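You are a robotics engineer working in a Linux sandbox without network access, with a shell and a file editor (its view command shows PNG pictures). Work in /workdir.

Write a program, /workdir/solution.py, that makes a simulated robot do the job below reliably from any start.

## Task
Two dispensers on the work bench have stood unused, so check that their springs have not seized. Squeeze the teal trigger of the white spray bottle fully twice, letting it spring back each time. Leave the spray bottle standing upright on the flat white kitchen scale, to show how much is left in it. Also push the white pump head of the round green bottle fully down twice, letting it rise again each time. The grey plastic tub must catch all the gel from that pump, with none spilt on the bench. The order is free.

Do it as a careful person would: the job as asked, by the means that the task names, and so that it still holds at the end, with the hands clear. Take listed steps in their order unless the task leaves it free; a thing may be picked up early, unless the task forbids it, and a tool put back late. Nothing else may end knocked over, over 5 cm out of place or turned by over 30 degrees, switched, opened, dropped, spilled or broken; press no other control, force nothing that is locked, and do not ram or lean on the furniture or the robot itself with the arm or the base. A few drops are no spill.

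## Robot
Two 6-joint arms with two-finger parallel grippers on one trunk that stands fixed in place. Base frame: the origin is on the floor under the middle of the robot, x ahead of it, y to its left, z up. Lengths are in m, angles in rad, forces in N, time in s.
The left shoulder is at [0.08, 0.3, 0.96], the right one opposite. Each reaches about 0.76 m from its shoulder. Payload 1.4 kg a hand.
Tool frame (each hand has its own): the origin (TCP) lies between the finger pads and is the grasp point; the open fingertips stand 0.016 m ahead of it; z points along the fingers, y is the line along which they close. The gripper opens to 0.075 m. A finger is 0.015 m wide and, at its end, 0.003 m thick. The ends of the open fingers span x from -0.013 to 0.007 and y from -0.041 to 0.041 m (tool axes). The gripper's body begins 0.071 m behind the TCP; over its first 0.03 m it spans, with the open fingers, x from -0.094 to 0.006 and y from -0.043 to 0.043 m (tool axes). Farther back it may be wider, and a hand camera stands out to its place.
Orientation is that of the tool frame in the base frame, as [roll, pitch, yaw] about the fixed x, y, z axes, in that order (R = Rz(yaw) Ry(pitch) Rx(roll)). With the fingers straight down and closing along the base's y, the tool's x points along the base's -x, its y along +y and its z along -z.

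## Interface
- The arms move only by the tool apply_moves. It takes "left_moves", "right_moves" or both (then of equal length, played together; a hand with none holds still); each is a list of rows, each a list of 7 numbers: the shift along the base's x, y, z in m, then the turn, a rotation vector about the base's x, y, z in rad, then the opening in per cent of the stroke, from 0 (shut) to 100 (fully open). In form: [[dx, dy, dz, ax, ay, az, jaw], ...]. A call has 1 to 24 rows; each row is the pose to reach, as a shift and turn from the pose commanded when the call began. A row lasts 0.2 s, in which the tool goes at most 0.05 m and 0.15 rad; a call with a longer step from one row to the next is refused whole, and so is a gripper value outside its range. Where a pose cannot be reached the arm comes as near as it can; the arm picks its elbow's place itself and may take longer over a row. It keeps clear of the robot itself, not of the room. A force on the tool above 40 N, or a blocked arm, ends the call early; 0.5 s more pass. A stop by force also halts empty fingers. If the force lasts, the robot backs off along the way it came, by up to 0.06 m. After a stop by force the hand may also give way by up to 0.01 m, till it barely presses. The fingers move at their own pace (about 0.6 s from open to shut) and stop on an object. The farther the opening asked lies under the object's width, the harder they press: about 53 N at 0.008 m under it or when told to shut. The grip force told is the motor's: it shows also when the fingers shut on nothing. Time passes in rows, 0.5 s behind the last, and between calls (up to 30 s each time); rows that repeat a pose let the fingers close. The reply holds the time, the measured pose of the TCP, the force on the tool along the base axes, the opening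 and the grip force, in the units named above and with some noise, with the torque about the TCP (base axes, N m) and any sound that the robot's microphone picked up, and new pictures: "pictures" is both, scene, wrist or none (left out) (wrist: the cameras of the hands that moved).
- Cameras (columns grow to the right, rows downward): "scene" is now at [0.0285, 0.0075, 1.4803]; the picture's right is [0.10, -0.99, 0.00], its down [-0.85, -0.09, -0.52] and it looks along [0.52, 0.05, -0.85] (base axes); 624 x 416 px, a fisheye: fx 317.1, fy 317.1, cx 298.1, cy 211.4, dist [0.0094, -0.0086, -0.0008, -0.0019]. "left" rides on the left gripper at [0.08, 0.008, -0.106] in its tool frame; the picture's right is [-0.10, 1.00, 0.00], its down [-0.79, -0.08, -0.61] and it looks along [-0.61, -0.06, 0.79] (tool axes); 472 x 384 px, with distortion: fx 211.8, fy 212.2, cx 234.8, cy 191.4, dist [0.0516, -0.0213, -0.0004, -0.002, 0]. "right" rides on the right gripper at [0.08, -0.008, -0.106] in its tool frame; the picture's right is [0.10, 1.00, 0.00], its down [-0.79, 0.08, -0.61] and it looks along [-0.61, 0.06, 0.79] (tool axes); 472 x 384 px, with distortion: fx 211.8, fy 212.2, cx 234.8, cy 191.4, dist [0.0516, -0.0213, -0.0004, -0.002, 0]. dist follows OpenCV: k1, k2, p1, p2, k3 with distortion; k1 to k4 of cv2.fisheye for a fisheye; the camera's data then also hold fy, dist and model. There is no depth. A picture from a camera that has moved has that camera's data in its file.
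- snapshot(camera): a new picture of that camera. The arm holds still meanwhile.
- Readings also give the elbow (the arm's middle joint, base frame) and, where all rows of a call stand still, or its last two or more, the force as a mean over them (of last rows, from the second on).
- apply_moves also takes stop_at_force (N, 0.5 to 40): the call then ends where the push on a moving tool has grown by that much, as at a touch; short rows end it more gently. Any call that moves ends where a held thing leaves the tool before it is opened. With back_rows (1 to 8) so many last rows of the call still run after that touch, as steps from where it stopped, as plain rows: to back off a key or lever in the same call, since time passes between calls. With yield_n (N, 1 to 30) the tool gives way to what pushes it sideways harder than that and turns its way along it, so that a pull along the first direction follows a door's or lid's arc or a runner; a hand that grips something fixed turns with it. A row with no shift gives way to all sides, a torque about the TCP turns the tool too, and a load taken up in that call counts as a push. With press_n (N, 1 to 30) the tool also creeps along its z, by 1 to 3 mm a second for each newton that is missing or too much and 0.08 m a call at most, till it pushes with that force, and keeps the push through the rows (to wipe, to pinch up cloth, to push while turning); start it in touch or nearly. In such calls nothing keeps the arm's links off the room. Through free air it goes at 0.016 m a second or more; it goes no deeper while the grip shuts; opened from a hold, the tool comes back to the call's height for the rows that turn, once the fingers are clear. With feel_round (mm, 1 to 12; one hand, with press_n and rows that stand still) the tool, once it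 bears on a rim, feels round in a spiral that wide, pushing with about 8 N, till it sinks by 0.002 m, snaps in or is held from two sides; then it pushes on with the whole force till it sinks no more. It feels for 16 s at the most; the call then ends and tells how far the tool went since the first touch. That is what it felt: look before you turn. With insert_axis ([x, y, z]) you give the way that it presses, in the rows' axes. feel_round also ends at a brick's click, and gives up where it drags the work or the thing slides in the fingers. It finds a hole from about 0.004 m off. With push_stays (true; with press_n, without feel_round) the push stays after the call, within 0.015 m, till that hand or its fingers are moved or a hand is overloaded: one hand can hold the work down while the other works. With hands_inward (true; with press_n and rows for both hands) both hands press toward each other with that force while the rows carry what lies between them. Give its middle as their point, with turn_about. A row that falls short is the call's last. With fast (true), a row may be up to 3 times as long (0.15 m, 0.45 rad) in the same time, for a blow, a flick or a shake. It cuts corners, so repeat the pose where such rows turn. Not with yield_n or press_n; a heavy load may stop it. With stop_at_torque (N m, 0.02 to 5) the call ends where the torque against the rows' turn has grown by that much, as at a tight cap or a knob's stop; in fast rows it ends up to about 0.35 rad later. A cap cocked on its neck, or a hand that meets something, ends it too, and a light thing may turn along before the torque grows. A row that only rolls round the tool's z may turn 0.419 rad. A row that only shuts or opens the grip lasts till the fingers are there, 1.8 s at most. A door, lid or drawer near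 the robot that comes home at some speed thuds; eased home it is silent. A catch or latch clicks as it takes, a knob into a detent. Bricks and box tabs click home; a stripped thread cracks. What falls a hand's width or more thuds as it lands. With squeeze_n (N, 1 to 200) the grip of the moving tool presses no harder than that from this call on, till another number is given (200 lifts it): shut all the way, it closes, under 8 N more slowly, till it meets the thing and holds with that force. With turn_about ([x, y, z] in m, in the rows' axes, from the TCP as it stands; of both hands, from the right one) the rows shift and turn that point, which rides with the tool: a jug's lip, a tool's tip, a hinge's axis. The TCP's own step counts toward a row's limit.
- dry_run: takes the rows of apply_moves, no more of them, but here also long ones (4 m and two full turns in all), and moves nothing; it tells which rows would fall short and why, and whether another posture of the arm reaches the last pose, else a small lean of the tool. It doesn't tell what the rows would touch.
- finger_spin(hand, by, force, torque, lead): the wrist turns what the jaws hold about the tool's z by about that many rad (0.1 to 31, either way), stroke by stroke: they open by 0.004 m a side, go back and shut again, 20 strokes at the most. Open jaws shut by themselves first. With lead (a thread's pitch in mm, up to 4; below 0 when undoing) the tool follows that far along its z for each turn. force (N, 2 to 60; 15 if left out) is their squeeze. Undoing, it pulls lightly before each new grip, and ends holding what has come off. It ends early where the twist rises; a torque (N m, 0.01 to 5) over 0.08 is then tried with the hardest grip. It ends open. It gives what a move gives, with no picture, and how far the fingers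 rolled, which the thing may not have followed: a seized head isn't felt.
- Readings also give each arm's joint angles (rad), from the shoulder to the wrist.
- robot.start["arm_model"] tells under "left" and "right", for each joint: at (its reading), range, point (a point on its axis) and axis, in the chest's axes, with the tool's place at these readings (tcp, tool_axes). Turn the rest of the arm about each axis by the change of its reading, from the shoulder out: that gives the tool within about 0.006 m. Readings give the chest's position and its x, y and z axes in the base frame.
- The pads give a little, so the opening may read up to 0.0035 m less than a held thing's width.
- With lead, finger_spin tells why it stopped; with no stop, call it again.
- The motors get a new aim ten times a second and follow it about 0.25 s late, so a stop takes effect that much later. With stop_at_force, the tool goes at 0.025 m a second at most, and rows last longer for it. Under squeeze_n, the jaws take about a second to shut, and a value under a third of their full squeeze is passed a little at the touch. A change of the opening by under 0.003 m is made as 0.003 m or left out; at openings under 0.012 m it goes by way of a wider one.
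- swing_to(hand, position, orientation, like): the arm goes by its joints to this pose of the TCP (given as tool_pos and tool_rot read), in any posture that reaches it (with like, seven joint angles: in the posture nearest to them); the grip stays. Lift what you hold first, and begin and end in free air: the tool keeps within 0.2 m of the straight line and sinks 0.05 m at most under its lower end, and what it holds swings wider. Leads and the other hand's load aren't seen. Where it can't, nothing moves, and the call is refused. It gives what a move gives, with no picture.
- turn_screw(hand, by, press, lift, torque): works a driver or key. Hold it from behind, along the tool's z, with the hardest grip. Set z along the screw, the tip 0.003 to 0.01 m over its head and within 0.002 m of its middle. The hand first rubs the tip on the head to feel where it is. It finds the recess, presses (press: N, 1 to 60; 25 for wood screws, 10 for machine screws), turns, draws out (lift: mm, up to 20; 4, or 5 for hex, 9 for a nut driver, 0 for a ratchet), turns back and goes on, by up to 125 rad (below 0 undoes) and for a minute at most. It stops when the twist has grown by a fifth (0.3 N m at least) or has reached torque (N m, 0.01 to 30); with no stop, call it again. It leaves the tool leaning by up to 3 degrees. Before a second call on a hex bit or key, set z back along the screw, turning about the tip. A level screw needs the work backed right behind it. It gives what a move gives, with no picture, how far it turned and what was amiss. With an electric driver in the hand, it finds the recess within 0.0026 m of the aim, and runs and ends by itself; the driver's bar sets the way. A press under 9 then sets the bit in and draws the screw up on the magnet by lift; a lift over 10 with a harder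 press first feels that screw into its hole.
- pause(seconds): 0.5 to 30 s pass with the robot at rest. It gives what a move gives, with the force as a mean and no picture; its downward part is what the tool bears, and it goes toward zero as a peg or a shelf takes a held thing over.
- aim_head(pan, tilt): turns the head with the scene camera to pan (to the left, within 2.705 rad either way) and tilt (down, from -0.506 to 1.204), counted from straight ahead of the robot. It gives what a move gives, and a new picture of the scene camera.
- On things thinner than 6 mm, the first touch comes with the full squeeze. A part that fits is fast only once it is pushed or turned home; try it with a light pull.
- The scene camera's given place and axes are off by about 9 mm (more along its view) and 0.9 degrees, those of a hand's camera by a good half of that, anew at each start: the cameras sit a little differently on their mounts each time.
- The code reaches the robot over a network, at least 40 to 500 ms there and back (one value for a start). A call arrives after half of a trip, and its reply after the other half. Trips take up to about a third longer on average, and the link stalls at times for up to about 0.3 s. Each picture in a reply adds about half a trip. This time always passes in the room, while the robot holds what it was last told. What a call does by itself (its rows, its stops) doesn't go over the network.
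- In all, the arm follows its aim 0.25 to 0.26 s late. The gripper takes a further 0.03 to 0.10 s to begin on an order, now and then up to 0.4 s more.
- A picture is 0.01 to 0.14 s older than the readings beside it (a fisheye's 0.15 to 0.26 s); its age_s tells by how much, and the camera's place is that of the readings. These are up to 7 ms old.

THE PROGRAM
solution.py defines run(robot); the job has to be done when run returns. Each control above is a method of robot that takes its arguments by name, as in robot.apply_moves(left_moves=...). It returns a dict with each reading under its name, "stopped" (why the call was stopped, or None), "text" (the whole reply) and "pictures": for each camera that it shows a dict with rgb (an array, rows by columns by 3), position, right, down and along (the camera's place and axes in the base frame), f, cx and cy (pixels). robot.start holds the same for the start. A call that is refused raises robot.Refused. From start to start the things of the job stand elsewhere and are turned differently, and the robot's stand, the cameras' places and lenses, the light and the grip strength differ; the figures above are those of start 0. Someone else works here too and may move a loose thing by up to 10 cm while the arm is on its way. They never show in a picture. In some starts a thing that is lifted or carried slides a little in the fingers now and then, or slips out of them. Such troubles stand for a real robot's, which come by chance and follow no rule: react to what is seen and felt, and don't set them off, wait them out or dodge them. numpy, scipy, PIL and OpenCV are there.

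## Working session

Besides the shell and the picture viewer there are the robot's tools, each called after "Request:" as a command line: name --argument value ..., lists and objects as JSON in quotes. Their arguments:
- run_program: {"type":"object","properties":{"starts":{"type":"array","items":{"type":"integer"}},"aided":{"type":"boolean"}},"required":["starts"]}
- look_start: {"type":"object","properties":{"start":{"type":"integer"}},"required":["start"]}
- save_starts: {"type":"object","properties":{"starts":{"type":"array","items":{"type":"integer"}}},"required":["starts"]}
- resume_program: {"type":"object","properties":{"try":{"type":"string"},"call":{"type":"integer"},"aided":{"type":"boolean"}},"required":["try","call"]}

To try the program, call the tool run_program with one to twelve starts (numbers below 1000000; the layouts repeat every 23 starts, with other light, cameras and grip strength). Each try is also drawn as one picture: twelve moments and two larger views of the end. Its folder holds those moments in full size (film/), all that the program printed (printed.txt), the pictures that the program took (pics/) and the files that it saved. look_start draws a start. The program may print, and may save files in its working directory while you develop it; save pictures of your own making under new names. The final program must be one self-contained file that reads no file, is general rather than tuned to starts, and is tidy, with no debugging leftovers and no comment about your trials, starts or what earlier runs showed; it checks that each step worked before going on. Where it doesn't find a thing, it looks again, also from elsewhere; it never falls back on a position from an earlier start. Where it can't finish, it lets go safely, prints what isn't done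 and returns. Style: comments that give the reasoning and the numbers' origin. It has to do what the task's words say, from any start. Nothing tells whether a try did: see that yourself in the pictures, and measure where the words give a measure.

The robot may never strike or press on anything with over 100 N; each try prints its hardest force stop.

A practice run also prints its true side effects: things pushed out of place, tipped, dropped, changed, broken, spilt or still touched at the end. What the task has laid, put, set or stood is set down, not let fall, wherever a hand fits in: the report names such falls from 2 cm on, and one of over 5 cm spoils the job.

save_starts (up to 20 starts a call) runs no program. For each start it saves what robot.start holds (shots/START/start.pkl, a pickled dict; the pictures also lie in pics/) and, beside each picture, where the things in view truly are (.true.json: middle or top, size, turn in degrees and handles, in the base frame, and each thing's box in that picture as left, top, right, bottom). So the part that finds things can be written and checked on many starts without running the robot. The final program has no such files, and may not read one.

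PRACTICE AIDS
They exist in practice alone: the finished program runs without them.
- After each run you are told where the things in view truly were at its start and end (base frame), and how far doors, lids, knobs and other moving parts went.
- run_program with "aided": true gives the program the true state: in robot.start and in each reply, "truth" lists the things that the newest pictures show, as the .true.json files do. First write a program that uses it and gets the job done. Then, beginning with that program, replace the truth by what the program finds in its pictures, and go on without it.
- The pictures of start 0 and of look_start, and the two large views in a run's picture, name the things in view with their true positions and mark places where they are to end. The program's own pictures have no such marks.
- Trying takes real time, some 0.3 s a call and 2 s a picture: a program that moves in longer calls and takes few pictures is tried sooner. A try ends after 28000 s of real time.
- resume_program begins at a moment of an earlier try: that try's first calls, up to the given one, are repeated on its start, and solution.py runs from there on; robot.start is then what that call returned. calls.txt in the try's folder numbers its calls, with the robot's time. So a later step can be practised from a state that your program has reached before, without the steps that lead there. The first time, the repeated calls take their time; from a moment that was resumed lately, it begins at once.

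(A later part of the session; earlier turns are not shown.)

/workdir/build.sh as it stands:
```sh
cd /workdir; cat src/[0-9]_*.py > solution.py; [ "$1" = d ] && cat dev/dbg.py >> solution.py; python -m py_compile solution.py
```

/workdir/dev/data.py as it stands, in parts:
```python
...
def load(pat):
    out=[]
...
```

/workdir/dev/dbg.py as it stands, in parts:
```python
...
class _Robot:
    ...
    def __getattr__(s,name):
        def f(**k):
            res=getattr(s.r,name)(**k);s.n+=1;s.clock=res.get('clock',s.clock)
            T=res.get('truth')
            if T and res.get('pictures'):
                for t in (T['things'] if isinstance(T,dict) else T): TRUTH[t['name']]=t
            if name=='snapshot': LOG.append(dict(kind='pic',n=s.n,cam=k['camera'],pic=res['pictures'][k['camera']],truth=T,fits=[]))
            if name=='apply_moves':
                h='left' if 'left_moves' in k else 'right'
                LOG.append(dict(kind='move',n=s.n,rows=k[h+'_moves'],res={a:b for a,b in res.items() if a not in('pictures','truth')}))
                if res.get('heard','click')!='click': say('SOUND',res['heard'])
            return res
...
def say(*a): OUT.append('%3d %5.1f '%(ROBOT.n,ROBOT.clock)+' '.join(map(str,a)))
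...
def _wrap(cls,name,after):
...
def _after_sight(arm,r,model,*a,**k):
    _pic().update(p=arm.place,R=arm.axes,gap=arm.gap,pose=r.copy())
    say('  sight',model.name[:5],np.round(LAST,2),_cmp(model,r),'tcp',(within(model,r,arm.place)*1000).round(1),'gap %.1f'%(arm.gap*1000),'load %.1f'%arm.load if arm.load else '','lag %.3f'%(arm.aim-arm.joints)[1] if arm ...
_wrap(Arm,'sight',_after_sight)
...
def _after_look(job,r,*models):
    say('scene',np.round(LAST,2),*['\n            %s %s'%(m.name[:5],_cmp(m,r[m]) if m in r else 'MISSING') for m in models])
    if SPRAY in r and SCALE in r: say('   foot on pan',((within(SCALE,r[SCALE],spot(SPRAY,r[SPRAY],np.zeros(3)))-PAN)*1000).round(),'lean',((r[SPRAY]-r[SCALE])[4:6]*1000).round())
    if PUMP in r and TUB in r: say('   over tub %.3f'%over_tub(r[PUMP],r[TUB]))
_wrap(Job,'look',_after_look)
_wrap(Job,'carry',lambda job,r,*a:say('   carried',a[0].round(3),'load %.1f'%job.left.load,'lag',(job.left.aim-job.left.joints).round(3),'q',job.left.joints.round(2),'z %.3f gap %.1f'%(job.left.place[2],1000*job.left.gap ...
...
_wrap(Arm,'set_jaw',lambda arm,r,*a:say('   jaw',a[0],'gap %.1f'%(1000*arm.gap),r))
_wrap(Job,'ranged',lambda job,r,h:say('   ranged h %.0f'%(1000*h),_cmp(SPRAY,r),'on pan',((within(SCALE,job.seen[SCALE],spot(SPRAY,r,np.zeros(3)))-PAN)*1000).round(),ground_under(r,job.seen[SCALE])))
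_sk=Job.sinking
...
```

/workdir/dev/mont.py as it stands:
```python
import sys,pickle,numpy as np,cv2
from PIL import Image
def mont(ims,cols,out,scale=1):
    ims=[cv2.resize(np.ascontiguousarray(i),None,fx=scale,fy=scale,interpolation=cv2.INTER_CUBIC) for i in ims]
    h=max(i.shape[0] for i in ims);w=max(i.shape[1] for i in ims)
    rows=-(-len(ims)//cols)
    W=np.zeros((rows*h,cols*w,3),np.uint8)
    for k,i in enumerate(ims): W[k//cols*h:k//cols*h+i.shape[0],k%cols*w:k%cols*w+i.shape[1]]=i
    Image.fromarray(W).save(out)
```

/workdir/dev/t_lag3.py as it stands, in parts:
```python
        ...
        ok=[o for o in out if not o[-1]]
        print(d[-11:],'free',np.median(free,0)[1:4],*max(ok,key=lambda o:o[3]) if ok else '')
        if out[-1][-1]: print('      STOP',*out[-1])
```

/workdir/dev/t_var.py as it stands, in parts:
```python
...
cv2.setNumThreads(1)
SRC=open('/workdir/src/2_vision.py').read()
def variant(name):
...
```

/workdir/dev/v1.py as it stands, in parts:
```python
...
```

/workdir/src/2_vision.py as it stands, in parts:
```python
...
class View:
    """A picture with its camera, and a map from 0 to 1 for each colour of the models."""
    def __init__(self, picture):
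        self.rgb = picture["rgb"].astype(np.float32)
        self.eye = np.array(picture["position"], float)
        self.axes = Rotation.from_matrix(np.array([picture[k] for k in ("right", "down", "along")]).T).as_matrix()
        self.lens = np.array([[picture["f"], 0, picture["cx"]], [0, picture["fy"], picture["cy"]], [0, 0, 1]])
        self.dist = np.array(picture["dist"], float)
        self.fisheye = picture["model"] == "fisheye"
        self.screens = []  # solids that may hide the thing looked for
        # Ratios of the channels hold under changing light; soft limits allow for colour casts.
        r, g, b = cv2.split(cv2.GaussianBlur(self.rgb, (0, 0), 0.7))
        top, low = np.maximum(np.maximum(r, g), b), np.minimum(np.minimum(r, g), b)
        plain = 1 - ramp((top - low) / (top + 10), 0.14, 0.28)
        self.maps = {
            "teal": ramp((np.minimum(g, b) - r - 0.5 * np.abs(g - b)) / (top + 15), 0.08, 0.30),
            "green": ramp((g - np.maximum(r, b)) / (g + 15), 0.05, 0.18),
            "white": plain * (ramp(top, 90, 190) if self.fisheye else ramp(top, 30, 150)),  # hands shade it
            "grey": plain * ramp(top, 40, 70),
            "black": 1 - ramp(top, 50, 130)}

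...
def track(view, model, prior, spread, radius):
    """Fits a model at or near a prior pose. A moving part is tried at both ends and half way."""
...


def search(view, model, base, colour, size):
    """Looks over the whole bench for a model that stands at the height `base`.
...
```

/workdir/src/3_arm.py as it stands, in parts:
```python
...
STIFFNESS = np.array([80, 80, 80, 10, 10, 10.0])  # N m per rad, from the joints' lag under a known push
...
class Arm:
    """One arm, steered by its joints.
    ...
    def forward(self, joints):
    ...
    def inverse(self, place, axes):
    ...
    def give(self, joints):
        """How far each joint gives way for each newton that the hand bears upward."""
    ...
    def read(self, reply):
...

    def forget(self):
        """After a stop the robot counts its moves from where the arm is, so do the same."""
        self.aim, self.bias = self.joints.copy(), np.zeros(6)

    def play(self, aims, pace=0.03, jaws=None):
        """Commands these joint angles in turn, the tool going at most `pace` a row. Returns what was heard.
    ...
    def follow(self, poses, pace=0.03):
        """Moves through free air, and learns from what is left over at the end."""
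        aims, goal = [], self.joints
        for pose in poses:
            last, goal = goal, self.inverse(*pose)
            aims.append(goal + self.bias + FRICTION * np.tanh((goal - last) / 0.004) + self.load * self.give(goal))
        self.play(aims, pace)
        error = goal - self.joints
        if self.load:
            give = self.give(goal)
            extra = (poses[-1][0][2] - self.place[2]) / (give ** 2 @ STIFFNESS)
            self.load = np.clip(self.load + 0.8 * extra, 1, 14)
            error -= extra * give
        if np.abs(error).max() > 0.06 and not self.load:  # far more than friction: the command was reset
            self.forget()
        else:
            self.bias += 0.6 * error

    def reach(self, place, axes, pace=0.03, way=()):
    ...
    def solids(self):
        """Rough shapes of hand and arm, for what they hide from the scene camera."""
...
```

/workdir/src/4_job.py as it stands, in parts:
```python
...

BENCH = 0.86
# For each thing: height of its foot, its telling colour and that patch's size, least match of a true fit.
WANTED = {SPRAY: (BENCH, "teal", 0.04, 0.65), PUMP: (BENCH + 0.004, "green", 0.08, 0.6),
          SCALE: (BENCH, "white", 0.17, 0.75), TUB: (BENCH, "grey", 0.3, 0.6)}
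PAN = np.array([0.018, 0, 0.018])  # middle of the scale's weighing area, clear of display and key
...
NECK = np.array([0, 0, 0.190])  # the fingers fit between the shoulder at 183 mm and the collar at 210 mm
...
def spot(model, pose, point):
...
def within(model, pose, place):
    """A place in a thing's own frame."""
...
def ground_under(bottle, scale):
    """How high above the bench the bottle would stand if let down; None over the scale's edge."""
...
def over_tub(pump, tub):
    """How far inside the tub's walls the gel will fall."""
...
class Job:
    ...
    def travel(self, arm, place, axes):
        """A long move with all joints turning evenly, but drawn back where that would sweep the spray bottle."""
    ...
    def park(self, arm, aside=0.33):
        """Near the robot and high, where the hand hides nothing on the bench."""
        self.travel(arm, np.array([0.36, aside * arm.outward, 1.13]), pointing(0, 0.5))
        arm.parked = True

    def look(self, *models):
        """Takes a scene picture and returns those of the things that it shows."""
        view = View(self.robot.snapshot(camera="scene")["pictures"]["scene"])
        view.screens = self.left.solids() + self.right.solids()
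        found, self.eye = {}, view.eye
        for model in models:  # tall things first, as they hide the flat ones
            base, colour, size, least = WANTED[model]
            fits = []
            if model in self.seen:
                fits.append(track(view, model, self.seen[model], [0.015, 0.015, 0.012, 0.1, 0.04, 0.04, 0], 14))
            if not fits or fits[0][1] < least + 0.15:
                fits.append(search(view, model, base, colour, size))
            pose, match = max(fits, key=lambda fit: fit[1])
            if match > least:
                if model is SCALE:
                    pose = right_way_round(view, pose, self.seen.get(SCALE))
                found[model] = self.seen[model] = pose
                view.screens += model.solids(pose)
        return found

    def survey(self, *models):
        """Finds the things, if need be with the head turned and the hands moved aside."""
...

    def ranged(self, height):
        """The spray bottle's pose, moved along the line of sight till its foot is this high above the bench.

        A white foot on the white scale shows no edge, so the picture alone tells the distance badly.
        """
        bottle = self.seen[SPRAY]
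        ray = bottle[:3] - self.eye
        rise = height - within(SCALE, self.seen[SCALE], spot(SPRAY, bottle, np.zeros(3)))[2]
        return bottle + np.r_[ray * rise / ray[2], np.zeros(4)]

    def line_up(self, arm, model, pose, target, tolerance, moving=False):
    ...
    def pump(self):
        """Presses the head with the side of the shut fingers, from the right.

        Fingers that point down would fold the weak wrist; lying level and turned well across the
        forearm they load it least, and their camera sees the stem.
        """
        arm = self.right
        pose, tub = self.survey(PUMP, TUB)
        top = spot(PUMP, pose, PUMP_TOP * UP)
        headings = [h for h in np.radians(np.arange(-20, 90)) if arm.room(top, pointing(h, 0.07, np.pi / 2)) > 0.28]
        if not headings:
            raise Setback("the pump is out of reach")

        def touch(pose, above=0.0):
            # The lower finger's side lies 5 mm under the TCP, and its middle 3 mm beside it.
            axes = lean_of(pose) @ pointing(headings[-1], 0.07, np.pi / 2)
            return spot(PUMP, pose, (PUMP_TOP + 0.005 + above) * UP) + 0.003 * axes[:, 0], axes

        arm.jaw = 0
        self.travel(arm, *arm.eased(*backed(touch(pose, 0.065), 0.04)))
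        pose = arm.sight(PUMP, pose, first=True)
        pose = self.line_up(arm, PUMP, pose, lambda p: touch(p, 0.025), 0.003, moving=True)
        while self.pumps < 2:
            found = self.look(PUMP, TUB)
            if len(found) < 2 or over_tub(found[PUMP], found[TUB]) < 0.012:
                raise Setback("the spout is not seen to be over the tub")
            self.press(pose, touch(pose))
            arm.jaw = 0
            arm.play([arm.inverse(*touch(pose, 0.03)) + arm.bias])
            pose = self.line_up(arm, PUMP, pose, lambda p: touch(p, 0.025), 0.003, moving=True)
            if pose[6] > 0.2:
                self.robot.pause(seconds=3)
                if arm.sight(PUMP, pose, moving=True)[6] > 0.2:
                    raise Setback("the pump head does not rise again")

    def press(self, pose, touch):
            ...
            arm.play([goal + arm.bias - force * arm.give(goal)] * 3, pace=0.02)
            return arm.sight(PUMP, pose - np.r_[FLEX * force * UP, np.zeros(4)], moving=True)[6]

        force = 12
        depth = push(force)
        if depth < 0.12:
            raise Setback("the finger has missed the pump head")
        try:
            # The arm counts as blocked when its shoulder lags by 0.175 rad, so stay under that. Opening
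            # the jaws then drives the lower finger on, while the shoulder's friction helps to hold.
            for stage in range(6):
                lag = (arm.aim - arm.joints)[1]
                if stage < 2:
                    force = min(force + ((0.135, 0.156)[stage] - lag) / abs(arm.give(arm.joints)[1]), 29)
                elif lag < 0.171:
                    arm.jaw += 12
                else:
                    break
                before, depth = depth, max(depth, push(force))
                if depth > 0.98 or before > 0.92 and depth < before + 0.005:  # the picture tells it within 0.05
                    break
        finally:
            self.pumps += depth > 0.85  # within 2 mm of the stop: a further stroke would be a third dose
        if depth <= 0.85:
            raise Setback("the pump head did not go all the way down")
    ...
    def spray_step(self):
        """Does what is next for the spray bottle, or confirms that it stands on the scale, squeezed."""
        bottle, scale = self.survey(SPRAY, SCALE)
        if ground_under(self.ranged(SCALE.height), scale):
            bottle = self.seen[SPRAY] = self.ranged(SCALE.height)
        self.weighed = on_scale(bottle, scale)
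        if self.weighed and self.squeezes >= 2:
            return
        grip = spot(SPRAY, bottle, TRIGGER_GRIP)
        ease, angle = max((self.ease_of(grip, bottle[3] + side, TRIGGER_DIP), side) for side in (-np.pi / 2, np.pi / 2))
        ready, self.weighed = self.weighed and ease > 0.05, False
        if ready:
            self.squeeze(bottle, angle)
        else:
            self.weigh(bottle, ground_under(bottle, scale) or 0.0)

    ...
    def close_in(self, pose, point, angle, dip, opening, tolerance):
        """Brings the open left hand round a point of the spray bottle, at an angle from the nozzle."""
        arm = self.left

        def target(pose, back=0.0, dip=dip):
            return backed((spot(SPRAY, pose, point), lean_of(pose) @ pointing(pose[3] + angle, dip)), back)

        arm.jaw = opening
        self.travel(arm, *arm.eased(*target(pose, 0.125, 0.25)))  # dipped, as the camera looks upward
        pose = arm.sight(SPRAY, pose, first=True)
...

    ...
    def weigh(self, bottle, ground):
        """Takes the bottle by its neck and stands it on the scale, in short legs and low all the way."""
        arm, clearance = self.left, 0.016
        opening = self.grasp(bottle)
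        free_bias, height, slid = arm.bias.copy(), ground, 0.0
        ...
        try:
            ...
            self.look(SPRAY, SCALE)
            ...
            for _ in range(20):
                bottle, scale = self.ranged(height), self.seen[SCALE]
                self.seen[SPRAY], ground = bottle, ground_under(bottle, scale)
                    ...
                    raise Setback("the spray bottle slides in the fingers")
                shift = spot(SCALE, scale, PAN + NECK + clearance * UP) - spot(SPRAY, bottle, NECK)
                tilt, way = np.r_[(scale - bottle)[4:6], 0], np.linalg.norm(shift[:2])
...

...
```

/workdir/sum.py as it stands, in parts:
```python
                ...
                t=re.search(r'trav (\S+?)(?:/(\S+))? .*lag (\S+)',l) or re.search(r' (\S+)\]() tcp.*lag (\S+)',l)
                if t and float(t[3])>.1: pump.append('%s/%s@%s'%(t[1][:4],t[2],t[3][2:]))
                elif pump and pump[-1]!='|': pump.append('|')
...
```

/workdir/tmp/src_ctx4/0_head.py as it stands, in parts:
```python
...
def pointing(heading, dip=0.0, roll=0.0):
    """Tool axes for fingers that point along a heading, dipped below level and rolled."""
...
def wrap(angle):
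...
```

```bash
cd /workdir/dev && sed -i "s/np.median(free,0)\[1:4\]/np.median(free or [np.zeros(6)],0)[1:4]/" t_lag3.py && python t_lag3.py 024_start3[3-5] 025 026 | cut -c1-200; for r in 017 018 019 020; do echo "## $r"; tail -12 ../runs/${r}_start1/printed.txt | cut -c1-220; done
```

```text
024_start33 free [0. 0. 0.] 33 [-0.008  0.273 -0.113  0.569  0.061 -0.332] 0.0 cart 0.130 rot 0.436 x 0.53 F 27.8 
024_start34 free [-0.009  0.001  0.004] 21 [ 0.001  0.157  0.084  0.17  -0.075 -0.093] 0.0 cart 0.135 rot 0.334 x 0.63 F 22.5 
024_start35 free [-0.008 -0.006  0.004] 20 [ 0.001  0.15   0.108  0.195 -0.083 -0.109] 0.0 cart 0.129 rot 0.361 x 0.56 F 26.5 
025_start46 free [-0.006 -0.    -0.003] 27 [-0.002  0.165  0.102  0.254 -0.055 -0.126] 48.0 cart 0.139 rot 0.411 x 0.56 F 27.4 
025_start47 free [-0.014  0.001 -0.001] 38 [ 0.002  0.157  0.108  0.189 -0.038 -0.092] 12.0 cart 0.134 rot 0.370 x 0.59 F 24.7 
025_start48 free [-0.006 -0.005  0.006] 24 [-0.     0.153  0.115  0.192 -0.129 -0.116] 12.0 cart 0.129 rot 0.377 x 0.52 F 28.8 
025_start49 free [-0.005 -0.004  0.006] 19 [ 0.003  0.153  0.1    0.201 -0.098 -0.108] 0.0 cart 0.133 rot 0.370 x 0.57 F 25.6 
025_start50 free [-0.014  0.004 -0.007] 21 [ 0.002  0.161  0.1    0.181 -0.081 -0.1  ] 12.0 cart 0.143 rot 0.361 x 0.63 F 24.2 
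025_start51 free [ 0.001 -0.002  0.007] 22 [ 0.004  0.148  0.099  0.187 -0.099 -0.107] 0.0 cart 0.126 rot 0.350 x 0.57 F 25.2 
025_start52 free [ 0.001 -0.001  0.004] 35 [ 0.001  0.149  0.101  0.179 -0.111 -0.102] 0.0 cart 0.131 rot 0.355 x 0.57 F 24.6 
025_start53 free [-0.009  0.003 -0.002] 33 [-0.002  0.153  0.096  0.203 -0.086 -0.102] 0.0 cart 0.134 rot 0.371 x 0.57 F 24.9 
026_start51 free [-0.003  0.001  0.002] 39 [ 0.004  0.151  0.099  0.193 -0.102 -0.099] 0.0 cart 0.128 rot 0.366 x 0.57 F 24.1 
026_start54 free [-0.008  0.001 -0.005] 46 [-0.002  0.154  0.102  0.2   -0.102 -0.096] 24.0 cart 0.132 rot 0.383 x 0.56 F 25.7 
      STOP 48 [ 0.001 -0.076 -0.08   0.139 -0.014  0.016] 0.0 cart 0.051 rot 0.015 x 0.56 F 4.9 stopped in row 2 (right hand): the force on the tool passed 
026_start55 free [-0.006 -0.002  0.002] 41 [ 0.005  0.154  0.088  0.223 -0.066 -0.107] 12.0 cart 0.132 rot 0.372 x 0.61 F 23.4 
026_start56 free [ 0.097 -0.195  0.254] 19 [-0.007  0.265 -0.082  0.505  0.043 -0.302] 0.0 cart 0.133 rot 0.422 x 0.53 F 29.2 
026_start57 free [ 0.007  0.004 -0.009] 42 [-0.002  0.155  0.099  0.17  -0.096 -0.098] 12.0 cart 0.140 rot 0.349 x 0.63 F 22.6 
      STOP 44 [-0.002  0.155  0.099  0.17  -0.096 -0.098] 24.0 cart 0.140 rot 0.349 x 0.63 F 2.5 stopped in row 3 (right hand): the arm was blocked (hand on 
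026_start58 free [-0.009 -0.006  0.006] 35 [ 0.001  0.155  0.099  0.191 -0.068 -0.103] 0.0 cart 0.127 rot 0.357 x 0.56 F 25.2 
026_start69 free [-0.009 -0.001 -0.006] 56 [-0.001  0.164  0.106  0.246 -0.083 -0.123] 48.0 cart 0.141 rot 0.413 x 0.56 F 26.7 
026_start70 free [-0.015 -0.004  0.007] 26 [ 0.002  0.151  0.099  0.201 -0.04  -0.1  ] 0.0 cart 0.130 rot 0.360 x 0.59 F 24.5 
## 017
F4 q [-0.256  0.325  1.948 -0.674 -0.908  0.022] lag [-0.    -0.039 -0.033 -0.043 -0.    -0.004] z 1.049
F7 q [-0.254  0.317  1.926 -0.615 -0.904  0.023] lag [-0.003 -0.064 -0.049 -0.117 -0.005 -0.005] z 1.051
F8 q [-0.255  0.287  1.872 -0.548 -0.904  0.019] lag [-0.001 -0.067 -0.051 -0.124 -0.006 -0.001] z 1.076
F8 q [-0.255  0.287  1.872 -0.544 -0.903  0.019] lag [-0.001 -0.067 -0.051 -0.128 -0.006 -0.001] z 1.076
F8 q [-0.256  0.287  1.87  -0.541 -0.903  0.02 ] lag [-0.001 -0.067 -0.049 -0.131 -0.006 -0.002] z 1.076
turn 1 q [-0.278  0.246  1.902 -0.548 -0.784  0.018] lag [-0.007 -0.07  -0.025 -0.154  0.003 -0.005] z 1.083
   again q [-0.279  0.245  1.904 -0.547 -0.782  0.017] lag [-0.005 -0.07  -0.027 -0.158  0.001 -0.004] z 1.082
turn 2 q [-0.311  0.205  1.953 -0.557 -0.651  0.01 ] lag [-0.005 -0.069 -0.029 -0.169  0.002 -0.001] z 1.082
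   again STOP the left arm was stopped: stopped in row 2 (left hand): the arm was blocked; the commanded pose is now the measured one q [-0.314  0.216  1.973 -0.474 -0.641  0.015] aim [-0.317  0.136  1.924 -0.729 -0.648 
## 018
back [-12, -12] lag [ 0.003  0.076  0.05   0.067 -0.026 -0.046] ([0.0051], [([0.62, -0.15, 0.934], 0)])
static [0, 3, 3] lag [ 0.002  0.156  0.088  0.183 -0.05  -0.094] ([0.0114], [([0.62, -0.15, 0.934], 0)])
pulse [9, 3, 3] lag [ 0.004  0.155  0.087  0.184 -0.053 -0.093] ([0.0118], [([0.62, -0.15, 0.934], 0)])
back [-12, -12] lag [ 0.004  0.08   0.032  0.101 -0.021 -0.053] ([0.0062], [([0.62, -0.15, 0.934], 0)])
static [0, 3, 3] lag [ 0.005  0.159  0.081  0.192 -0.049 -0.095] ([0.0112], [([0.62, -0.15, 0.934], 0)])
pulse [11, 3, 3] lag [ 0.004  0.153  0.094  0.169 -0.054 -0.087] ([0.0115], [([0.62, -0.15, 0.934], 0)])
back [-12, -12] lag [ 0.004  0.074  0.047  0.077 -0.029 -0.051] ([0.005], [([0.62, -0.15, 0.934], 0)])
static [0, 3, 3] lag [ 0.005  0.15   0.095  0.178 -0.06  -0.094] ([0.0117], [([0.62, -0.15, 0.934], 0)])
pulse [9, 9, 3, 3] lag [ 0.003  0.155  0.082  0.195 -0.055 -0.105] ([0.0118], [([0.62, -0.15, 0.934], 0)])
back [-12, -12] lag [ 0.004  0.083  0.035  0.08  -0.022 -0.048] ([0.0055], [([0.62, -0.15, 0.934], 0)])
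static [0, 3, 3] lag [ 0.003  0.159  0.081  0.188 -0.05  -0.099] ([0.0115], [([0.62, -0.15, 0.934], 0)])
pulse [11, 11, 3, 3] STOP the right arm was stopped: stopped in row 5 (right hand): the arm was blocked (hand on something outside); the commanded pose is now the measured one ([0.0025], [([0.62, -0.15, 0.934], 0)])
## 019
back [-20, -20] lag [ 0.003  0.032  0.029  0.001 -0.011 -0.011] ([0.0015], [([0.62, -0.15, 0.934], 0)])
[[-0.008 -0.001 -0.125 -0.045  0.328 -0.047  0.   ]
 [-0.008 -0.001 -0.125 -0.045  0.328 -0.047  0.   ]
 [-0.008 -0.001 -0.125 -0.045  0.328 -0.047  0.   ]]
None 30.7
fast [3, 3, 3] lag [ 0.002  0.173  0.064  0.19  -0.033 -0.089] ([0.011], [([0.619, -0.15, 0.934], 0)])
## 020
static [3, 3] lag [ 0.002  0.152  0.091  0.189 -0.056 -0.098] ([0.0115], [([0.62, -0.15, 0.934], 0)])
jaw 10 [3, 3] lag [ 0.002  0.152  0.105  0.173 -0.059 -0.093] ([0.0114], [([0.62, -0.15, 0.934], 0)])
jaw 20 [3, 3] lag [ 0.002  0.158  0.101  0.187 -0.056 -0.101] ([0.0121], [([0.62, -0.15, 0.934], 0)])
jaw 30 [3, 3] lag [ 0.002  0.159  0.109  0.18  -0.059 -0.095] ([0.0127], [([0.62, -0.15, 0.934], 0)])
jaw 40 [3, 3] lag [ 0.001  0.168  0.102  0.195 -0.052 -0.108] ([0.0129], [([0.62, -0.15, 0.934], 0)])
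back [-20, -20] lag [ 0.005  0.036  0.006  0.048 -0.012 -0.027] ([0.0027], [([0.62, -0.15, 0.934], 0)])
a [0, 0] lag [ 0.003  0.133  0.078  0.179 -0.054 -0.096] ([0.0108], [([0.62, -0.15, 0.934], 0)])
static [4.5, 4.5] lag [ 0.004  0.16   0.096  0.192 -0.061 -0.101] ([0.0121], [([0.62, -0.15, 0.934], 0)])
jaw 10 [4.5, 4.5] lag [ 0.004  0.165  0.093  0.203 -0.056 -0.11 ] ([0.0126], [([0.62, -0.15, 0.934], 0)])
jaw 20 [4.5, 4.5] lag [ 0.003  0.169  0.094  0.211 -0.056 -0.114] ([0.013], [([0.62, -0.15, 0.934], 0)])
jaw 30 [4.5, 4.5] lag [ 0.003  0.171  0.101  0.212 -0.059 -0.114] ([0.013], [([0.62, -0.15, 0.934], 0)])
jaw 40 [4.5, 4.5] lag [ 0.002  0.173  0.104  0.214 -0.059 -0.117] ([0.013], [([0.62, -0.15, 0.934], 0)])
```

```bash
cd /workdir/dev && cat > t_fin.py <<'E'
import sys,pickle,glob
from lib import *
exec(open('/workdir/src/4_job.py').read())
N={'spray bottle':'spray bottle','pump bottle':'stain gel pump bottle','scale':'kitchen scale','tub':'drip tub'}
wrong={k:[] for k in N};right={k:[] for k in N}
for d in sorted(sum((glob.glob(f'/workdir/runs/{p}*') for p in sys.argv[1:]),[])):
    try: L=pickle.load(open(d+'/log.pkl','rb'))
    except Exception: continue
    T={};path=[]
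    for e in L:
        if e['kind']!='pic' or not e['truth']: continue
        for t in (e['truth']['things'] if isinstance(e['truth'],dict) else e['truth']): T[t['name']]=t
        if e['cam']=='scene':
            for f in e['fits']:
                if f[0] in N and N[f[0]] in T:
                    (wrong if np.linalg.norm(f[1][:2]-T[N[f[0]]]['centre'][:2])>.045 else right)[f[0]].append(round(float(f[2]),2))
            if 'spray bottle' in T and 'kitchen scale' in T:
                o=(np.array(T['spray bottle']['centre'])-T['kitchen scale']['centre']-[.018,0,.144])*1000
                if np.abs(o[:2]).max()<30: path.append(o.round().astype(int).tolist())
    print(d[-11:],*path)
for k in N: print(k,'wrong',sorted(wrong[k])[-6:],'right',sorted(right[k])[:10])
E
python t_fin.py 024 025 026
```

```text
024_start30 [3, -3, 14] [0, -3, 0] [-5, -2, 0]
024_start31 [0, -2, 18] [-8, -5, 0] [-8, -5, 0]
024_start32 [3, -17, 19] [-1, -2, 20] [-8, -4, 0] [-13, 2, 0]
024_start33 [-3, -3, 16] [-5, -2, 0] [0, 1, 0]
024_start34
024_start35
025_start46 [-7, -5, 19] [-11, -5, 0] [-10, -3, 0]
025_start47 [-3, -6, 21] [-8, -9, 0] [-13, -7, 0]
025_start48 [0, -1, 12] [4, 0, 13] [0, -2, 0] [-28, 26, 0] [-3, -2, 19] [-3, -4, 0]
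025_start49 [-4, -11, 20] [0, -3, 17] [-6, -5, 0] [-10, -1, 0]
025_start50 [1, -2, 18] [-3, -3, 0] [-6, -2, 0]
025_start51 [-12, -25, 21] [-3, -5, 17] [-8, -3, 0]
025_start52 [-4, -10, 17] [-8, -11, 0] [-18, -15, 0]
025_start53 [-2, -4, 21] [-5, -6, 0] [-6, -8, 0]
026_start51 [-8, -19, 21] [-2, -3, 18] [-6, -5, 0] [-7, -7, 0]
026_start54 [-1, -4, 18] [-9, -6, 0] [-15, -1, 0]
026_start55 [8, -18, 17] [1, 0, 17] [-10, -3, 0] [-13, 0, 0]
026_start56 [-4, -2, 16] [-7, -3, 0] [-8, -3, 0]
026_start57 [-2, -2, 17] [-5, -1, 0] [-16, -4, 0]
026_start58 [-9, -7, 18] [-4, 2, 20] [-4, 3, 0] [-6, 3, 0]
026_start69 [-3, -3, 20] [-6, -4, 0] [-10, -3, 0]
026_start70 [0, -3, 16] [-2, -5, 0] [-6, 2, 0]
spray bottle wrong [0.61, 0.63, 0.67, 0.67, 0.69, 0.7] right [0.25, 0.38, 0.47, 0.52, 0.63, 0.65, 0.71, 0.71, 0.71, 0.72]
pump bottle wrong [] right [0.64, 0.72, 0.73, 0.75, 0.75, 0.75, 0.76, 0.76, 0.76, 0.76]
scale wrong [0.4, 0.42, 0.44, 0.59] right [0.0, 0.0, 0.0, 0.0, 0.0, 0.0, 0.0, 0.37, 0.75, 0.78]
tub wrong [] right [0.62, 0.66, 0.7, 0.75, 0.75, 0.77, 0.77, 0.79, 0.79, 0.79]
```

```bash
cd /workdir/dev && cat > t_wr.py <<'E'
import sys,pickle,glob
from lib import *
N={'spray bottle':'spray bottle','tub':'drip tub','scale':'kitchen scale'}
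for d in sorted(sum((glob.glob(f'/workdir/runs/{p}*') for p in sys.argv[1:]),[])):
    try: L=pickle.load(open(d+'/log.pkl','rb'))
    except Exception: continue
    for e in L:
        if e['kind']!='pic' or not e['truth'] or e['cam']!='scene': continue
        T={t['name']:t for t in (e['truth']['things'] if isinstance(e['truth'],dict) else e['truth'])}
        for k in N:
            F=[f for f in e['fits'] if f[0]==k]
            if not F: continue
            f=max(F,key=lambda f:f[2]);t=T.get(N[k])
            bad=t is None or np.linalg.norm(f[1][:2]-t['centre'][:2])>.045
            if bad and f[2]>.5 or not bad and f[2]<.76: print(d[-11:],e['n'],k,'BAD' if bad else 'ok',[round(float(g[2]),2) for g in F],(f[1][:3]*100).round(),t and t['centre'])
E
python t_wr.py 024 025 026
```

```text
024_start33 8 tub ok [0.7] [ 52. -27.  95.] [0.52, -0.25, 0.91]
024_start33 74 spray bottle ok [0.74, 0.75] [ 51.  20. 108.] [0.495, 0.207, 1.029]
024_start34 77 spray bottle ok [0.73, 0.56] [ 53.  19. 111.] [0.523, 0.18, 1.031]
024_start34 79 spray bottle ok [0.75, 0.57] [ 54.  23. 111.] [0.544, 0.227, 1.03]
024_start35 80 spray bottle ok [0.71, 0.52] [ 51.  22. 111.] [0.512, 0.213, 1.03]
025_start46 90 spray bottle ok [0.74, 0.63] [ 54.  16. 111.] [0.539, 0.164, 1.033]
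025_start46 94 spray bottle ok [0.73, 0.7] [ 55.  25. 111.] [0.541, 0.255, 1.032]
025_start47 63 scale ok [0.0, 0.37] [57. 29. 88.] [0.58, 0.26, 0.869]
026_start55 11 tub ok [0.62] [ 63. -27.  95.] [0.62, -0.25, 0.91]
026_start55 21 tub ok [0.75] [ 63. -27.  95.] [0.62, -0.25, 0.91]
026_start55 34 tub ok [0.75, 0.66] [ 63. -27.  95.] [0.62, -0.25, 0.91]
026_start56 82 spray bottle ok [0.76, 0.61] [ 52.  19. 111.] [0.494, 0.208, 1.029]
026_start57 109 scale BAD [0.0, 0.59] [59. 69. 88.] [0.58, 0.26, 0.869]
026_start57 117 spray bottle ok [0.74, 0.56] [ 51.  16. 113.] [0.509, 0.146, 1.033]
026_start57 119 spray bottle ok [0.65, 0.56] [ 53.  20. 113.] [0.539, 0.187, 1.034]
026_start57 121 spray bottle ok [0.73, 0.63] [ 56.  24. 113.] [0.571, 0.228, 1.033]
026_start57 123 spray bottle ok [0.75, 0.54] [ 58.  27. 113.] [0.596, 0.258, 1.03]
026_start58 75 spray bottle ok [0.74, 0.53] [ 50.  16. 111.] [0.507, 0.157, 1.03]
026_start58 79 spray bottle ok [0.71, 0.49] [ 52.  21. 111.] [0.522, 0.206, 1.033]
026_start58 81 spray bottle ok [0.71, 0.54] [ 54.  25. 111.] [0.539, 0.253, 1.031]
026_start69 97 spray bottle ok [0.75, 0.74] [ 54.  21. 109.] [0.543, 0.22, 1.032]
026_start70 99 scale ok [0.0, 0.0] [58. 27. 87.] [0.58, 0.26, 0.869]
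```

```bash
cd /workdir/dev && python v1.py 026_start55 11 21; ls ../shots | tr '\n' ' '; cat t_search.py
```

```text
0 1 10 11 12 2 23 24 25 26 27 28 29 3 30 31 32 33 34 35 4 46 47 48 49 5 50 51 52 6 7 8 9 from lib import *
import time,sys
E=[e for e in load('009*')+load('013*') if e['cam']=='scene' and e['tag']=='park']
seen={}
for e in E: seen.setdefault(e['run'],e)
E=list(seen.values())
if len(sys.argv)>1: E=[e for e in starts() if e['cam']=='scene' and int(e['run'])>22]
for e in E:
    v=view_of(e);out=[];t0=time.time()
    for w,m,base,c,size in(('spray',SPRAY,.86,'teal',.04),('pump',PUMP,.864,'green',.08),('scale',SCALE,.86,'white',.17),('tub',TUB,.86,'grey',.3)):
        p,mt=search(v,m,base,c,size);t=tp(e,w)
        if t is None: out.append('%s none %.2f'%(w,mt));continue
        if mt>.6:v.screens+=m.solids(p)
        out.append('%s %s %4.0f %.2f'%(w,((p-t)[:3]*1000).round().astype(int),np.degrees(wrap(p[3]-t[3])),mt))
    print(e['run'],' | '.join(out),'%.1fs'%(time.time()-t0),flush=True)
```

View /workdir/m.png

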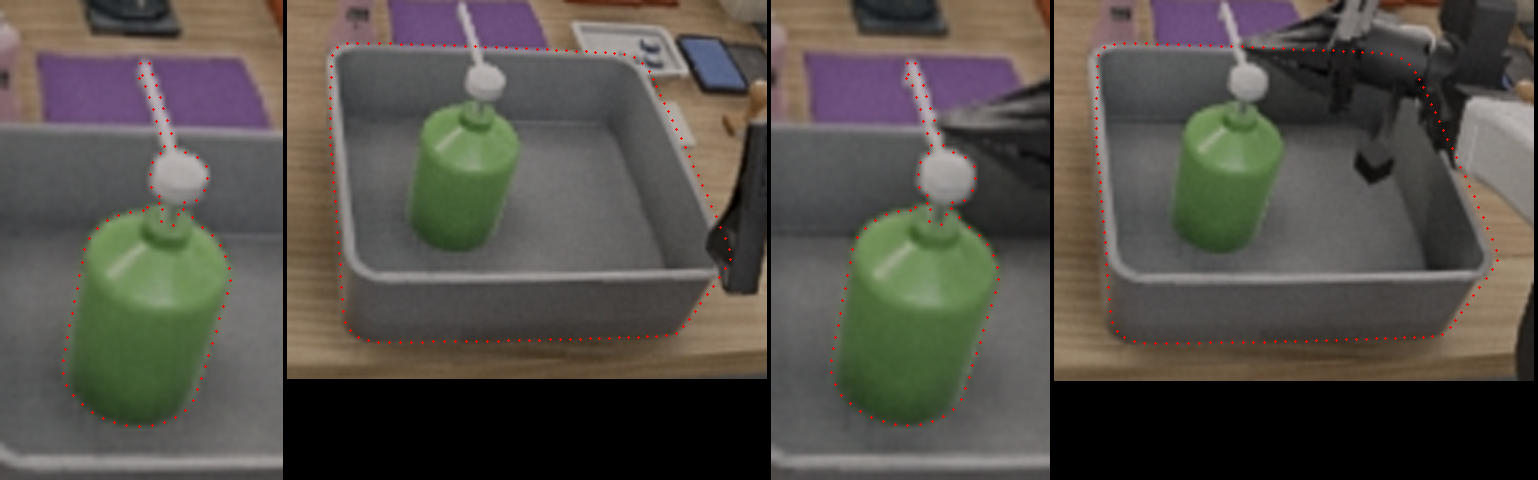

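```bash
cd /workdir/dev && nproc && cat > t_gain.py <<'E'
import sys,pickle,glob
from lib import *
exec(open('/workdir/src/3_arm.py').read());exec(open('/workdir/src/4_job.py').read())
from multiprocessing import Pool
def arms(res):
    out=[]
    for s,o in(('left',1),('right',-1)):
        a=Arm.__new__(Arm);a.side=s;a.outward=o;a.shoulder=np.array([.06,.3*o,.96]);a.read(res);out+=a.solids()
    return out
def one(d):
    L=pickle.load(open(d+'/log.pkl','rb'));res=None;done=set();row=[]
    for e in L:
        if e['kind']=='move': res=e['res'];continue
        if e['cam']!='scene': continue
        names={f[0] for f in e['fits']}
        for ms in((PUMP,TUB),(SPRAY,SCALE)):
            if ms[0].name in names and ms not in done:
                done.add(ms);rgb=e['pic']['rgb'].astype(np.float32);top=np.percentile(rgb.max(2),[50,90,98]);out=[]
                for g in(1,235/top[2],.8):
                    v=View(dict(e['pic'],rgb=np.clip(rgb*g,0,255)));v.screens=arms(res)
                    for m in ms:
                        p,mt=search(v,m,*WANTED[m][:3]);v.screens+=m.solids(p)
                        ref=max((f for f in e['fits'] if f[0]==m.name),key=lambda f:f[2])[1]
                        out.append('%.2f%s'%(mt,'!' if np.linalg.norm(p[:2]-ref[:2])>.03 or m in(PUMP,SPRAY) and abs(wrap(p[3]-ref[3]))>.3 else ' '))
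                    out.append('|')
                row.append('%s %s'%(top.round().astype(int),' '.join(out)))
    return d[-7:]+' '+'  '.join(row)
if __name__=='__main__':
    for r in Pool(4).imap(one,sorted(sum((glob.glob(f'/workdir/runs/{p}*') for p in sys.argv[1:]),[]))): print(r,flush=True)
E
time python t_gain.py 024 025 026
```

```text
2
start30 [132 196 231] 0.92  0.87  | 0.92  0.87  | 0.89  0.86  |  [132 197 230] 0.87  1.00  | 0.87  1.00  | 0.85  1.00  |
start31 [148 211 238] 0.84  0.85  | 0.84  0.85  | 0.84  0.87  |  [148 211 238] 0.92  0.99  | 0.92  0.99  | 0.92  0.99  |
start32 [143 205 236] 0.81  0.77  | 0.81  0.77  | 0.79  0.78  |  [143 205 235] 0.94  1.00  | 0.94  1.00  | 0.94  1.00  |
start33 [143 206 237] 0.83  0.70  | 0.82  0.70  | 0.81  0.70  |  [143 206 237] 0.90  1.00  | 0.90  1.00  | 0.90  1.00  |
start34 [115 169 202] 0.80  0.81  | 0.80  0.80  | 0.79  0.58  |  [116 169 201] 0.91  1.00  | 0.91  1.00  | 0.87  1.00  |
start35 [146 204 231] 0.89  0.86  | 0.89  0.86  | 0.89  0.86  |  [147 205 230] 0.95  1.00  | 0.95  1.00  | 0.89  1.00  |
start46 [139 197 223] 0.81  0.88  | 0.81  0.88  | 0.81  0.88  |  [139 197 223] 0.95  1.00  | 0.95  1.00  | 0.95  1.00  |
start47 [140 197 222] 0.88  0.84  | 0.88  0.85  | 0.86  0.84  |  [141 197 222] 0.88  1.00  | 0.88  1.00  | 0.89  1.00  |
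start48 [139 197 223] 0.86  0.81  | 0.86  0.81  | 0.84  0.81  |  [140 197 223] 0.89  0.98  | 0.89  0.98  | 0.87  0.98  |
start49 [154 212 239] 0.86  0.82  | 0.86  0.82  | 0.84  0.81  |  [155 212 239] 0.82  1.00  | 0.82  1.00  | 0.81  1.00  |
start50 [145 201 231] 0.90  0.82  | 0.90  0.82  | 0.89  0.82  |  [145 202 231] 0.98  1.00  | 0.97  1.00  | 0.97  1.00  |
start51 [148 215 249] 0.79  0.79  | 0.79  0.79  | 0.77  0.78  |  [148 215 249] 0.92  1.00  | 0.92  1.00  | 0.92  1.00  |
start52 [132 189 218] 0.81  0.89  | 0.81  0.89  | 0.81  0.90  |  [133 190 218] 0.95  1.00  | 0.95  1.00  | 0.93  1.00  |
start53 [150 213 237] 0.76  0.87  | 0.76  0.87  | 0.76  0.87  |  [151 214 237] 0.87  0.98  | 0.87  0.98  | 0.83  0.98  |
start51 [148 215 249] 0.75  0.81  | 0.75  0.81  | 0.75  0.81  |  [149 215 249] 0.94  1.00  | 0.94  1.00  | 0.93  1.00  |
start54 [136 197 232] 0.87  0.86  | 0.87  0.86  | 0.86  0.86  |  [137 197 232] 0.90  1.00  | 0.90  1.00  | 0.90  1.00  |
start55 [103 150 172] 0.76  0.62  | 0.80  0.72  | 0.75  0.60  |  [104 150 172] 0.90  1.00  | 0.92  1.00  | 0.88  1.00  |
start56 [140 202 237] 0.86  0.77  | 0.86  0.76  | 0.85  0.75  |  [141 202 237] 0.90  1.00  | 0.90  1.00  | 0.91  1.00  |
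start57 [155 214 239] 0.81  0.86  | 0.81  0.86  | 0.80  0.86  |  [155 215 239] 0.90  0.97  | 0.90  0.99  | 0.89  0.97  |
start58 [140 197 225] 0.87  0.86  | 0.87  0.86  | 0.86  0.86  |  [141 198 225] 0.90  1.00  | 0.91  1.00  | 0.88  1.00  |
start69 [158 228 255] 0.80  0.87  | 0.80  0.88  | 0.80  0.89  |  [158 228 255] 0.98  0.98  | 0.98  0.98  | 0.98  0.98  |
start70 [141 200 236] 0.87  0.88  | 0.87  0.88  | 0.87  0.88  |  [141 200 236] 0.90  1.00  | 0.90  1.00  | 0.89  1.00  |
real	2m12.000s
user	4m20.178s
sys	0m0.509s
```

```bash
cd /workdir && mkdir -p tmp/src_ctx5 && cp src/* tmp/src_ctx5/ && python - <<'E'
def sub(f,a,b):
    s=open(f).read();assert s.count(a)==1,(f,a,s.count(a));open(f,'w').write(s.replace(a,b))
V,A,J='src/2_vision.py','src/3_arm.py','src/4_job.py'
sub(V,'''        self.screens = []  # solids''','''        if self.fisheye:  # the scene always holds something white, which sets the exposure right
            self.rgb *= 235 / np.percentile(self.rgb.max(2), 98)
        self.screens = []  # solids''')
sub(A,'''        if np.abs(error).max() > 0.06 and not self.load:  # far more than friction: the command was reset
            self.forget()
        else:
            self.bias += 0.6 * error
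''','''        self.bias += 0.6 * error / max(1, np.abs(error).max() / 0.06)  # a large one may be an obstacle's doing
''')
sub(A,'''    def forget(self):
        """After a stop the robot counts its moves from where the arm is, so do the same."""
''','''    def forget(self):
        """Takes the place of the arm for the commanded one, as the robot does after a stop."""
''')
sub(J,'''        self.travel(arm, np.array([0.36, aside * arm.outward, 1.13]), pointing(0, 0.5))
''','''        self.travel(arm, np.array([0.36, aside * arm.outward, 1.13]), pointing(0, 0.5))
        if np.abs(arm.aim - arm.joints).max() > 0.04:  # more than friction: a stop has shifted the command
            arm.forget()
''')
sub(J,'TUB: (BENCH, "grey", 0.3, 0.6)}','TUB: (BENCH, "grey", 0.3, 0.5)}')
sub(J,'''            fits = []
            if model in self.seen:
                fits.append(track(view, model, self.seen[model], [0.015, 0.015, 0.012, 0.1, 0.04, 0.04, 0], 14))
            if not fits or fits[0][1] < least + 0.15:
                fits.append(search(view, model, base, colour, size))
            pose, match = max(fits, key=lambda fit: fit[1])
''','''            pose, match = None, 0.0
            if model in self.seen:
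                pose, match = track(view, model, self.seen[model], [0.015, 0.015, 0.012, 0.1, 0.04, 0.04, 0], 14)
            if match < least + 0.15:
                elsewhere = search(view, model, base, colour, size)
                if elsewhere[1] > match + 0.08:  # only a clearly better fit shows that the thing has moved
                    pose, match = elsewhere
''')
sub(J,'''    def ranged(self, height):
        """The spray bottle's pose, moved along the line of sight till its foot is this high above the bench.

        A white foot on the white scale shows no edge, so the picture alone tells the distance badly.
        """
        bottle = self.seen[SPRAY]
        ray = bottle[:3] - self.eye
        rise = height - within(SCALE, self.seen[SCALE], spot(SPRAY, bottle, np.zeros(3)))[2]
        return bottle + np.r_[ray * rise / ray[2], np.zeros(4)]
''','''    def ranged(self, model, other, height):
        """A thing's pose, moved along the line of sight till its foot is this high above another's.

        Its size in the picture tells its distance only within 2 cm, too little to compare two things.
        """
        pose = self.seen[model]
        ray = pose[:3] - self.eye
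        rise = height - within(other, self.seen[other], spot(model, pose, np.zeros(3)))[2]
        return pose + np.r_[ray * rise / ray[2], np.zeros(4)]
''')
sub(J,'''            found = self.look(PUMP, TUB)
            if len(found) < 2 or over_tub(found[PUMP], found[TUB]) < 0.012:
''','''            if len(self.look(PUMP, TUB)) < 2 or over_tub(self.ranged(PUMP, TUB, TUB_FLOOR), self.seen[TUB]) < 0.012:
''')
sub(J,'BENCH = 0.86\n','BENCH, TUB_FLOOR = 0.86, 0.004\n')
sub(J,'PUMP: (BENCH + 0.004,','PUMP: (BENCH + TUB_FLOOR,')
sub(J,'pose, tub = self.survey(PUMP, TUB)','pose, _ = self.survey(PUMP, TUB)')
sub(J,'arm.play([arm.inverse(*touch(pose, 0.03)) + arm.bias])','arm.play([arm.inverse(*touch(pose, 0.03)) + arm.bias], pace=0.02)')
sub(J,'''            # The arm counts as blocked when its shoulder lags by 0.175 rad, so stay under that. Opening
            # the jaws then drives the lower finger on, while the shoulder's friction helps to hold.
            for stage in range(6):
                lag = (arm.aim - arm.joints)[1]
                if stage < 2:
                    force = min(force + ((0.135, 0.156)[stage] - lag) / abs(arm.give(arm.joints)[1]), 29)
                elif lag < 0.171:
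                    arm.jaw += 12
''','''            # The arm counts as blocked when the tool lags 0.145 m behind its command, so stay under that.
            # Opening the jaws then drives the lower finger on, 4.5 mm a step, while friction holds the joints.
            for stage in range(7):
                lag = np.linalg.norm(arm.forward(arm.aim)[0] - arm.place)
                if stage < 2:
                    force = min(force + ((0.114, 0.132)[stage] - lag) / (arm.give(arm.joints) ** 2 @ STIFFNESS), 29)
                elif lag < 0.1395:
                    arm.jaw += 12
''')
sub(J,'''        if ground_under(self.ranged(SCALE.height), scale):
            bottle = self.seen[SPRAY] = self.ranged(SCALE.height)
''','''        raised = self.ranged(SPRAY, SCALE, SCALE.height)
        if ground_under(raised, scale):
            bottle = self.seen[SPRAY] = raised
''')
sub(J,'bottle, scale = self.ranged(height), self.seen[SCALE]','bottle, scale = self.ranged(SPRAY, SCALE, height), self.seen[SCALE]')
sub(J,'''        arm, clearance = self.left, 0.016
''','''        arm = self.left
        hover = np.array([0.006, 0.003, 0.016])  # relieved of the weight, the hand draws back by some mm
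''')
sub(J,'PAN + NECK + clearance * UP','PAN + NECK + hover')
D='dev/dbg.py'
sub(D,"_wrap(Job,'ranged',lambda job,r,h:say('   ranged h","_wrap(Job,'ranged',lambda job,r,m,o,h:say('   over tub %.3f'%over_tub(r,job.seen[TUB])) if m is PUMP else say('   ranged h")
sub(D,"    if PUMP in r and TUB in r: say('   over tub %.3f'%over_tub(r[PUMP],r[TUB]))\n","")
sub(D,"'lag %.3f'%(arm.aim-arm.joints)[1]","'lag %.3f'%np.linalg.norm(arm.forward(arm.aim)[0]-arm.place)")
sub(D,"kind='move',n=s.n,","kind='move',hand=h,n=s.n,")
E
sed -i 's/float(t\[3\])>.1:/float(t[3])>.09:/' sum.py; sh build.sh d && cd dev && python - <<'E'
import pickle,glob,numpy as np
P={}
for d in sorted(glob.glob('/workdir/runs/02[2-6]*')):
    n=int(d.split('start')[1]);T={}
    for e in pickle.load(open(d+'/log.pkl','rb')):
        if e['kind']=='pic' and e['truth']:
            for t in (e['truth']['things'] if isinstance(e['truth'],dict) else e['truth']): T.setdefault(t['name'],t)
    P.setdefault(n%23,{}).setdefault(str([(T[k]['centre'][:2],round(T[k]['yaw'])) for k in('spray bottle','kitchen scale','drip tub','stain gel pump bottle')]),[]).append(n)
for k in sorted(P): print(k,P[k])
E
```

```text
0 {'[([0.532, 0.066], 39), ([0.53, 0.26], -90), ([0.57, -0.2], 90), ([0.57, -0.15], 90)]': [46, 69]}
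1 {'[([0.511, 0.033], 171), ([0.58, 0.26], -90), ([0.62, -0.2], 90), ([0.62, -0.15], 90)]': [24, 47, 70]}
2 {'[([0.582, 0.099], 119), ([0.48, 0.26], -90), ([0.52, -0.2], 90), ([0.52, -0.15], 90)]': [25, 48]}
3 {'[([0.47, 0.119], 163), ([0.53, 0.26], -90), ([0.57, -0.2], 90), ([0.57, -0.15], 90)]': [26, 26, 49]}
4 {'[([0.532, 0.05], 123), ([0.58, 0.21], -90), ([0.62, -0.25], 90), ([0.62, -0.2], 90)]': [27, 50]}
5 {'[([0.448, 0.008], 95), ([0.53, 0.21], -90), ([0.57, -0.25], 90), ([0.57, -0.2], 90)]': [28, 51, 51]}
6 {'[([0.563, 0.045], 69), ([0.53, 0.26], -90), ([0.57, -0.2], 90), ([0.57, -0.15], 90)]': [29, 29, 52]}
7 {'[([0.533, 0.075], 175), ([0.53, 0.31], -90), ([0.57, -0.15], 90), ([0.57, -0.1], 90)]': [30, 53]}
8 {'[([0.634, 0.093], 130), ([0.53, 0.26], -90), ([0.57, -0.2], 90), ([0.57, -0.15], 90)]': [31, 54]}
9 {'[([0.622, 0.042], 137), ([0.58, 0.21], -90), ([0.62, -0.25], 90), ([0.62, -0.2], 90)]': [32, 55]}
10 {'[([0.445, 0.024], 38), ([0.48, 0.21], -90), ([0.52, -0.25], 90), ([0.52, -0.2], 90)]': [33, 56]}
11 {'[([0.483, 0.103], 92), ([0.58, 0.26], -90), ([0.62, -0.2], 90), ([0.62, -0.15], 90)]': [34, 57]}
12 {'[([0.474, 0.067], -42), ([0.53, 0.26], -90), ([0.57, -0.2], 90), ([0.57, -0.15], 90)]': [35, 58]}
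```

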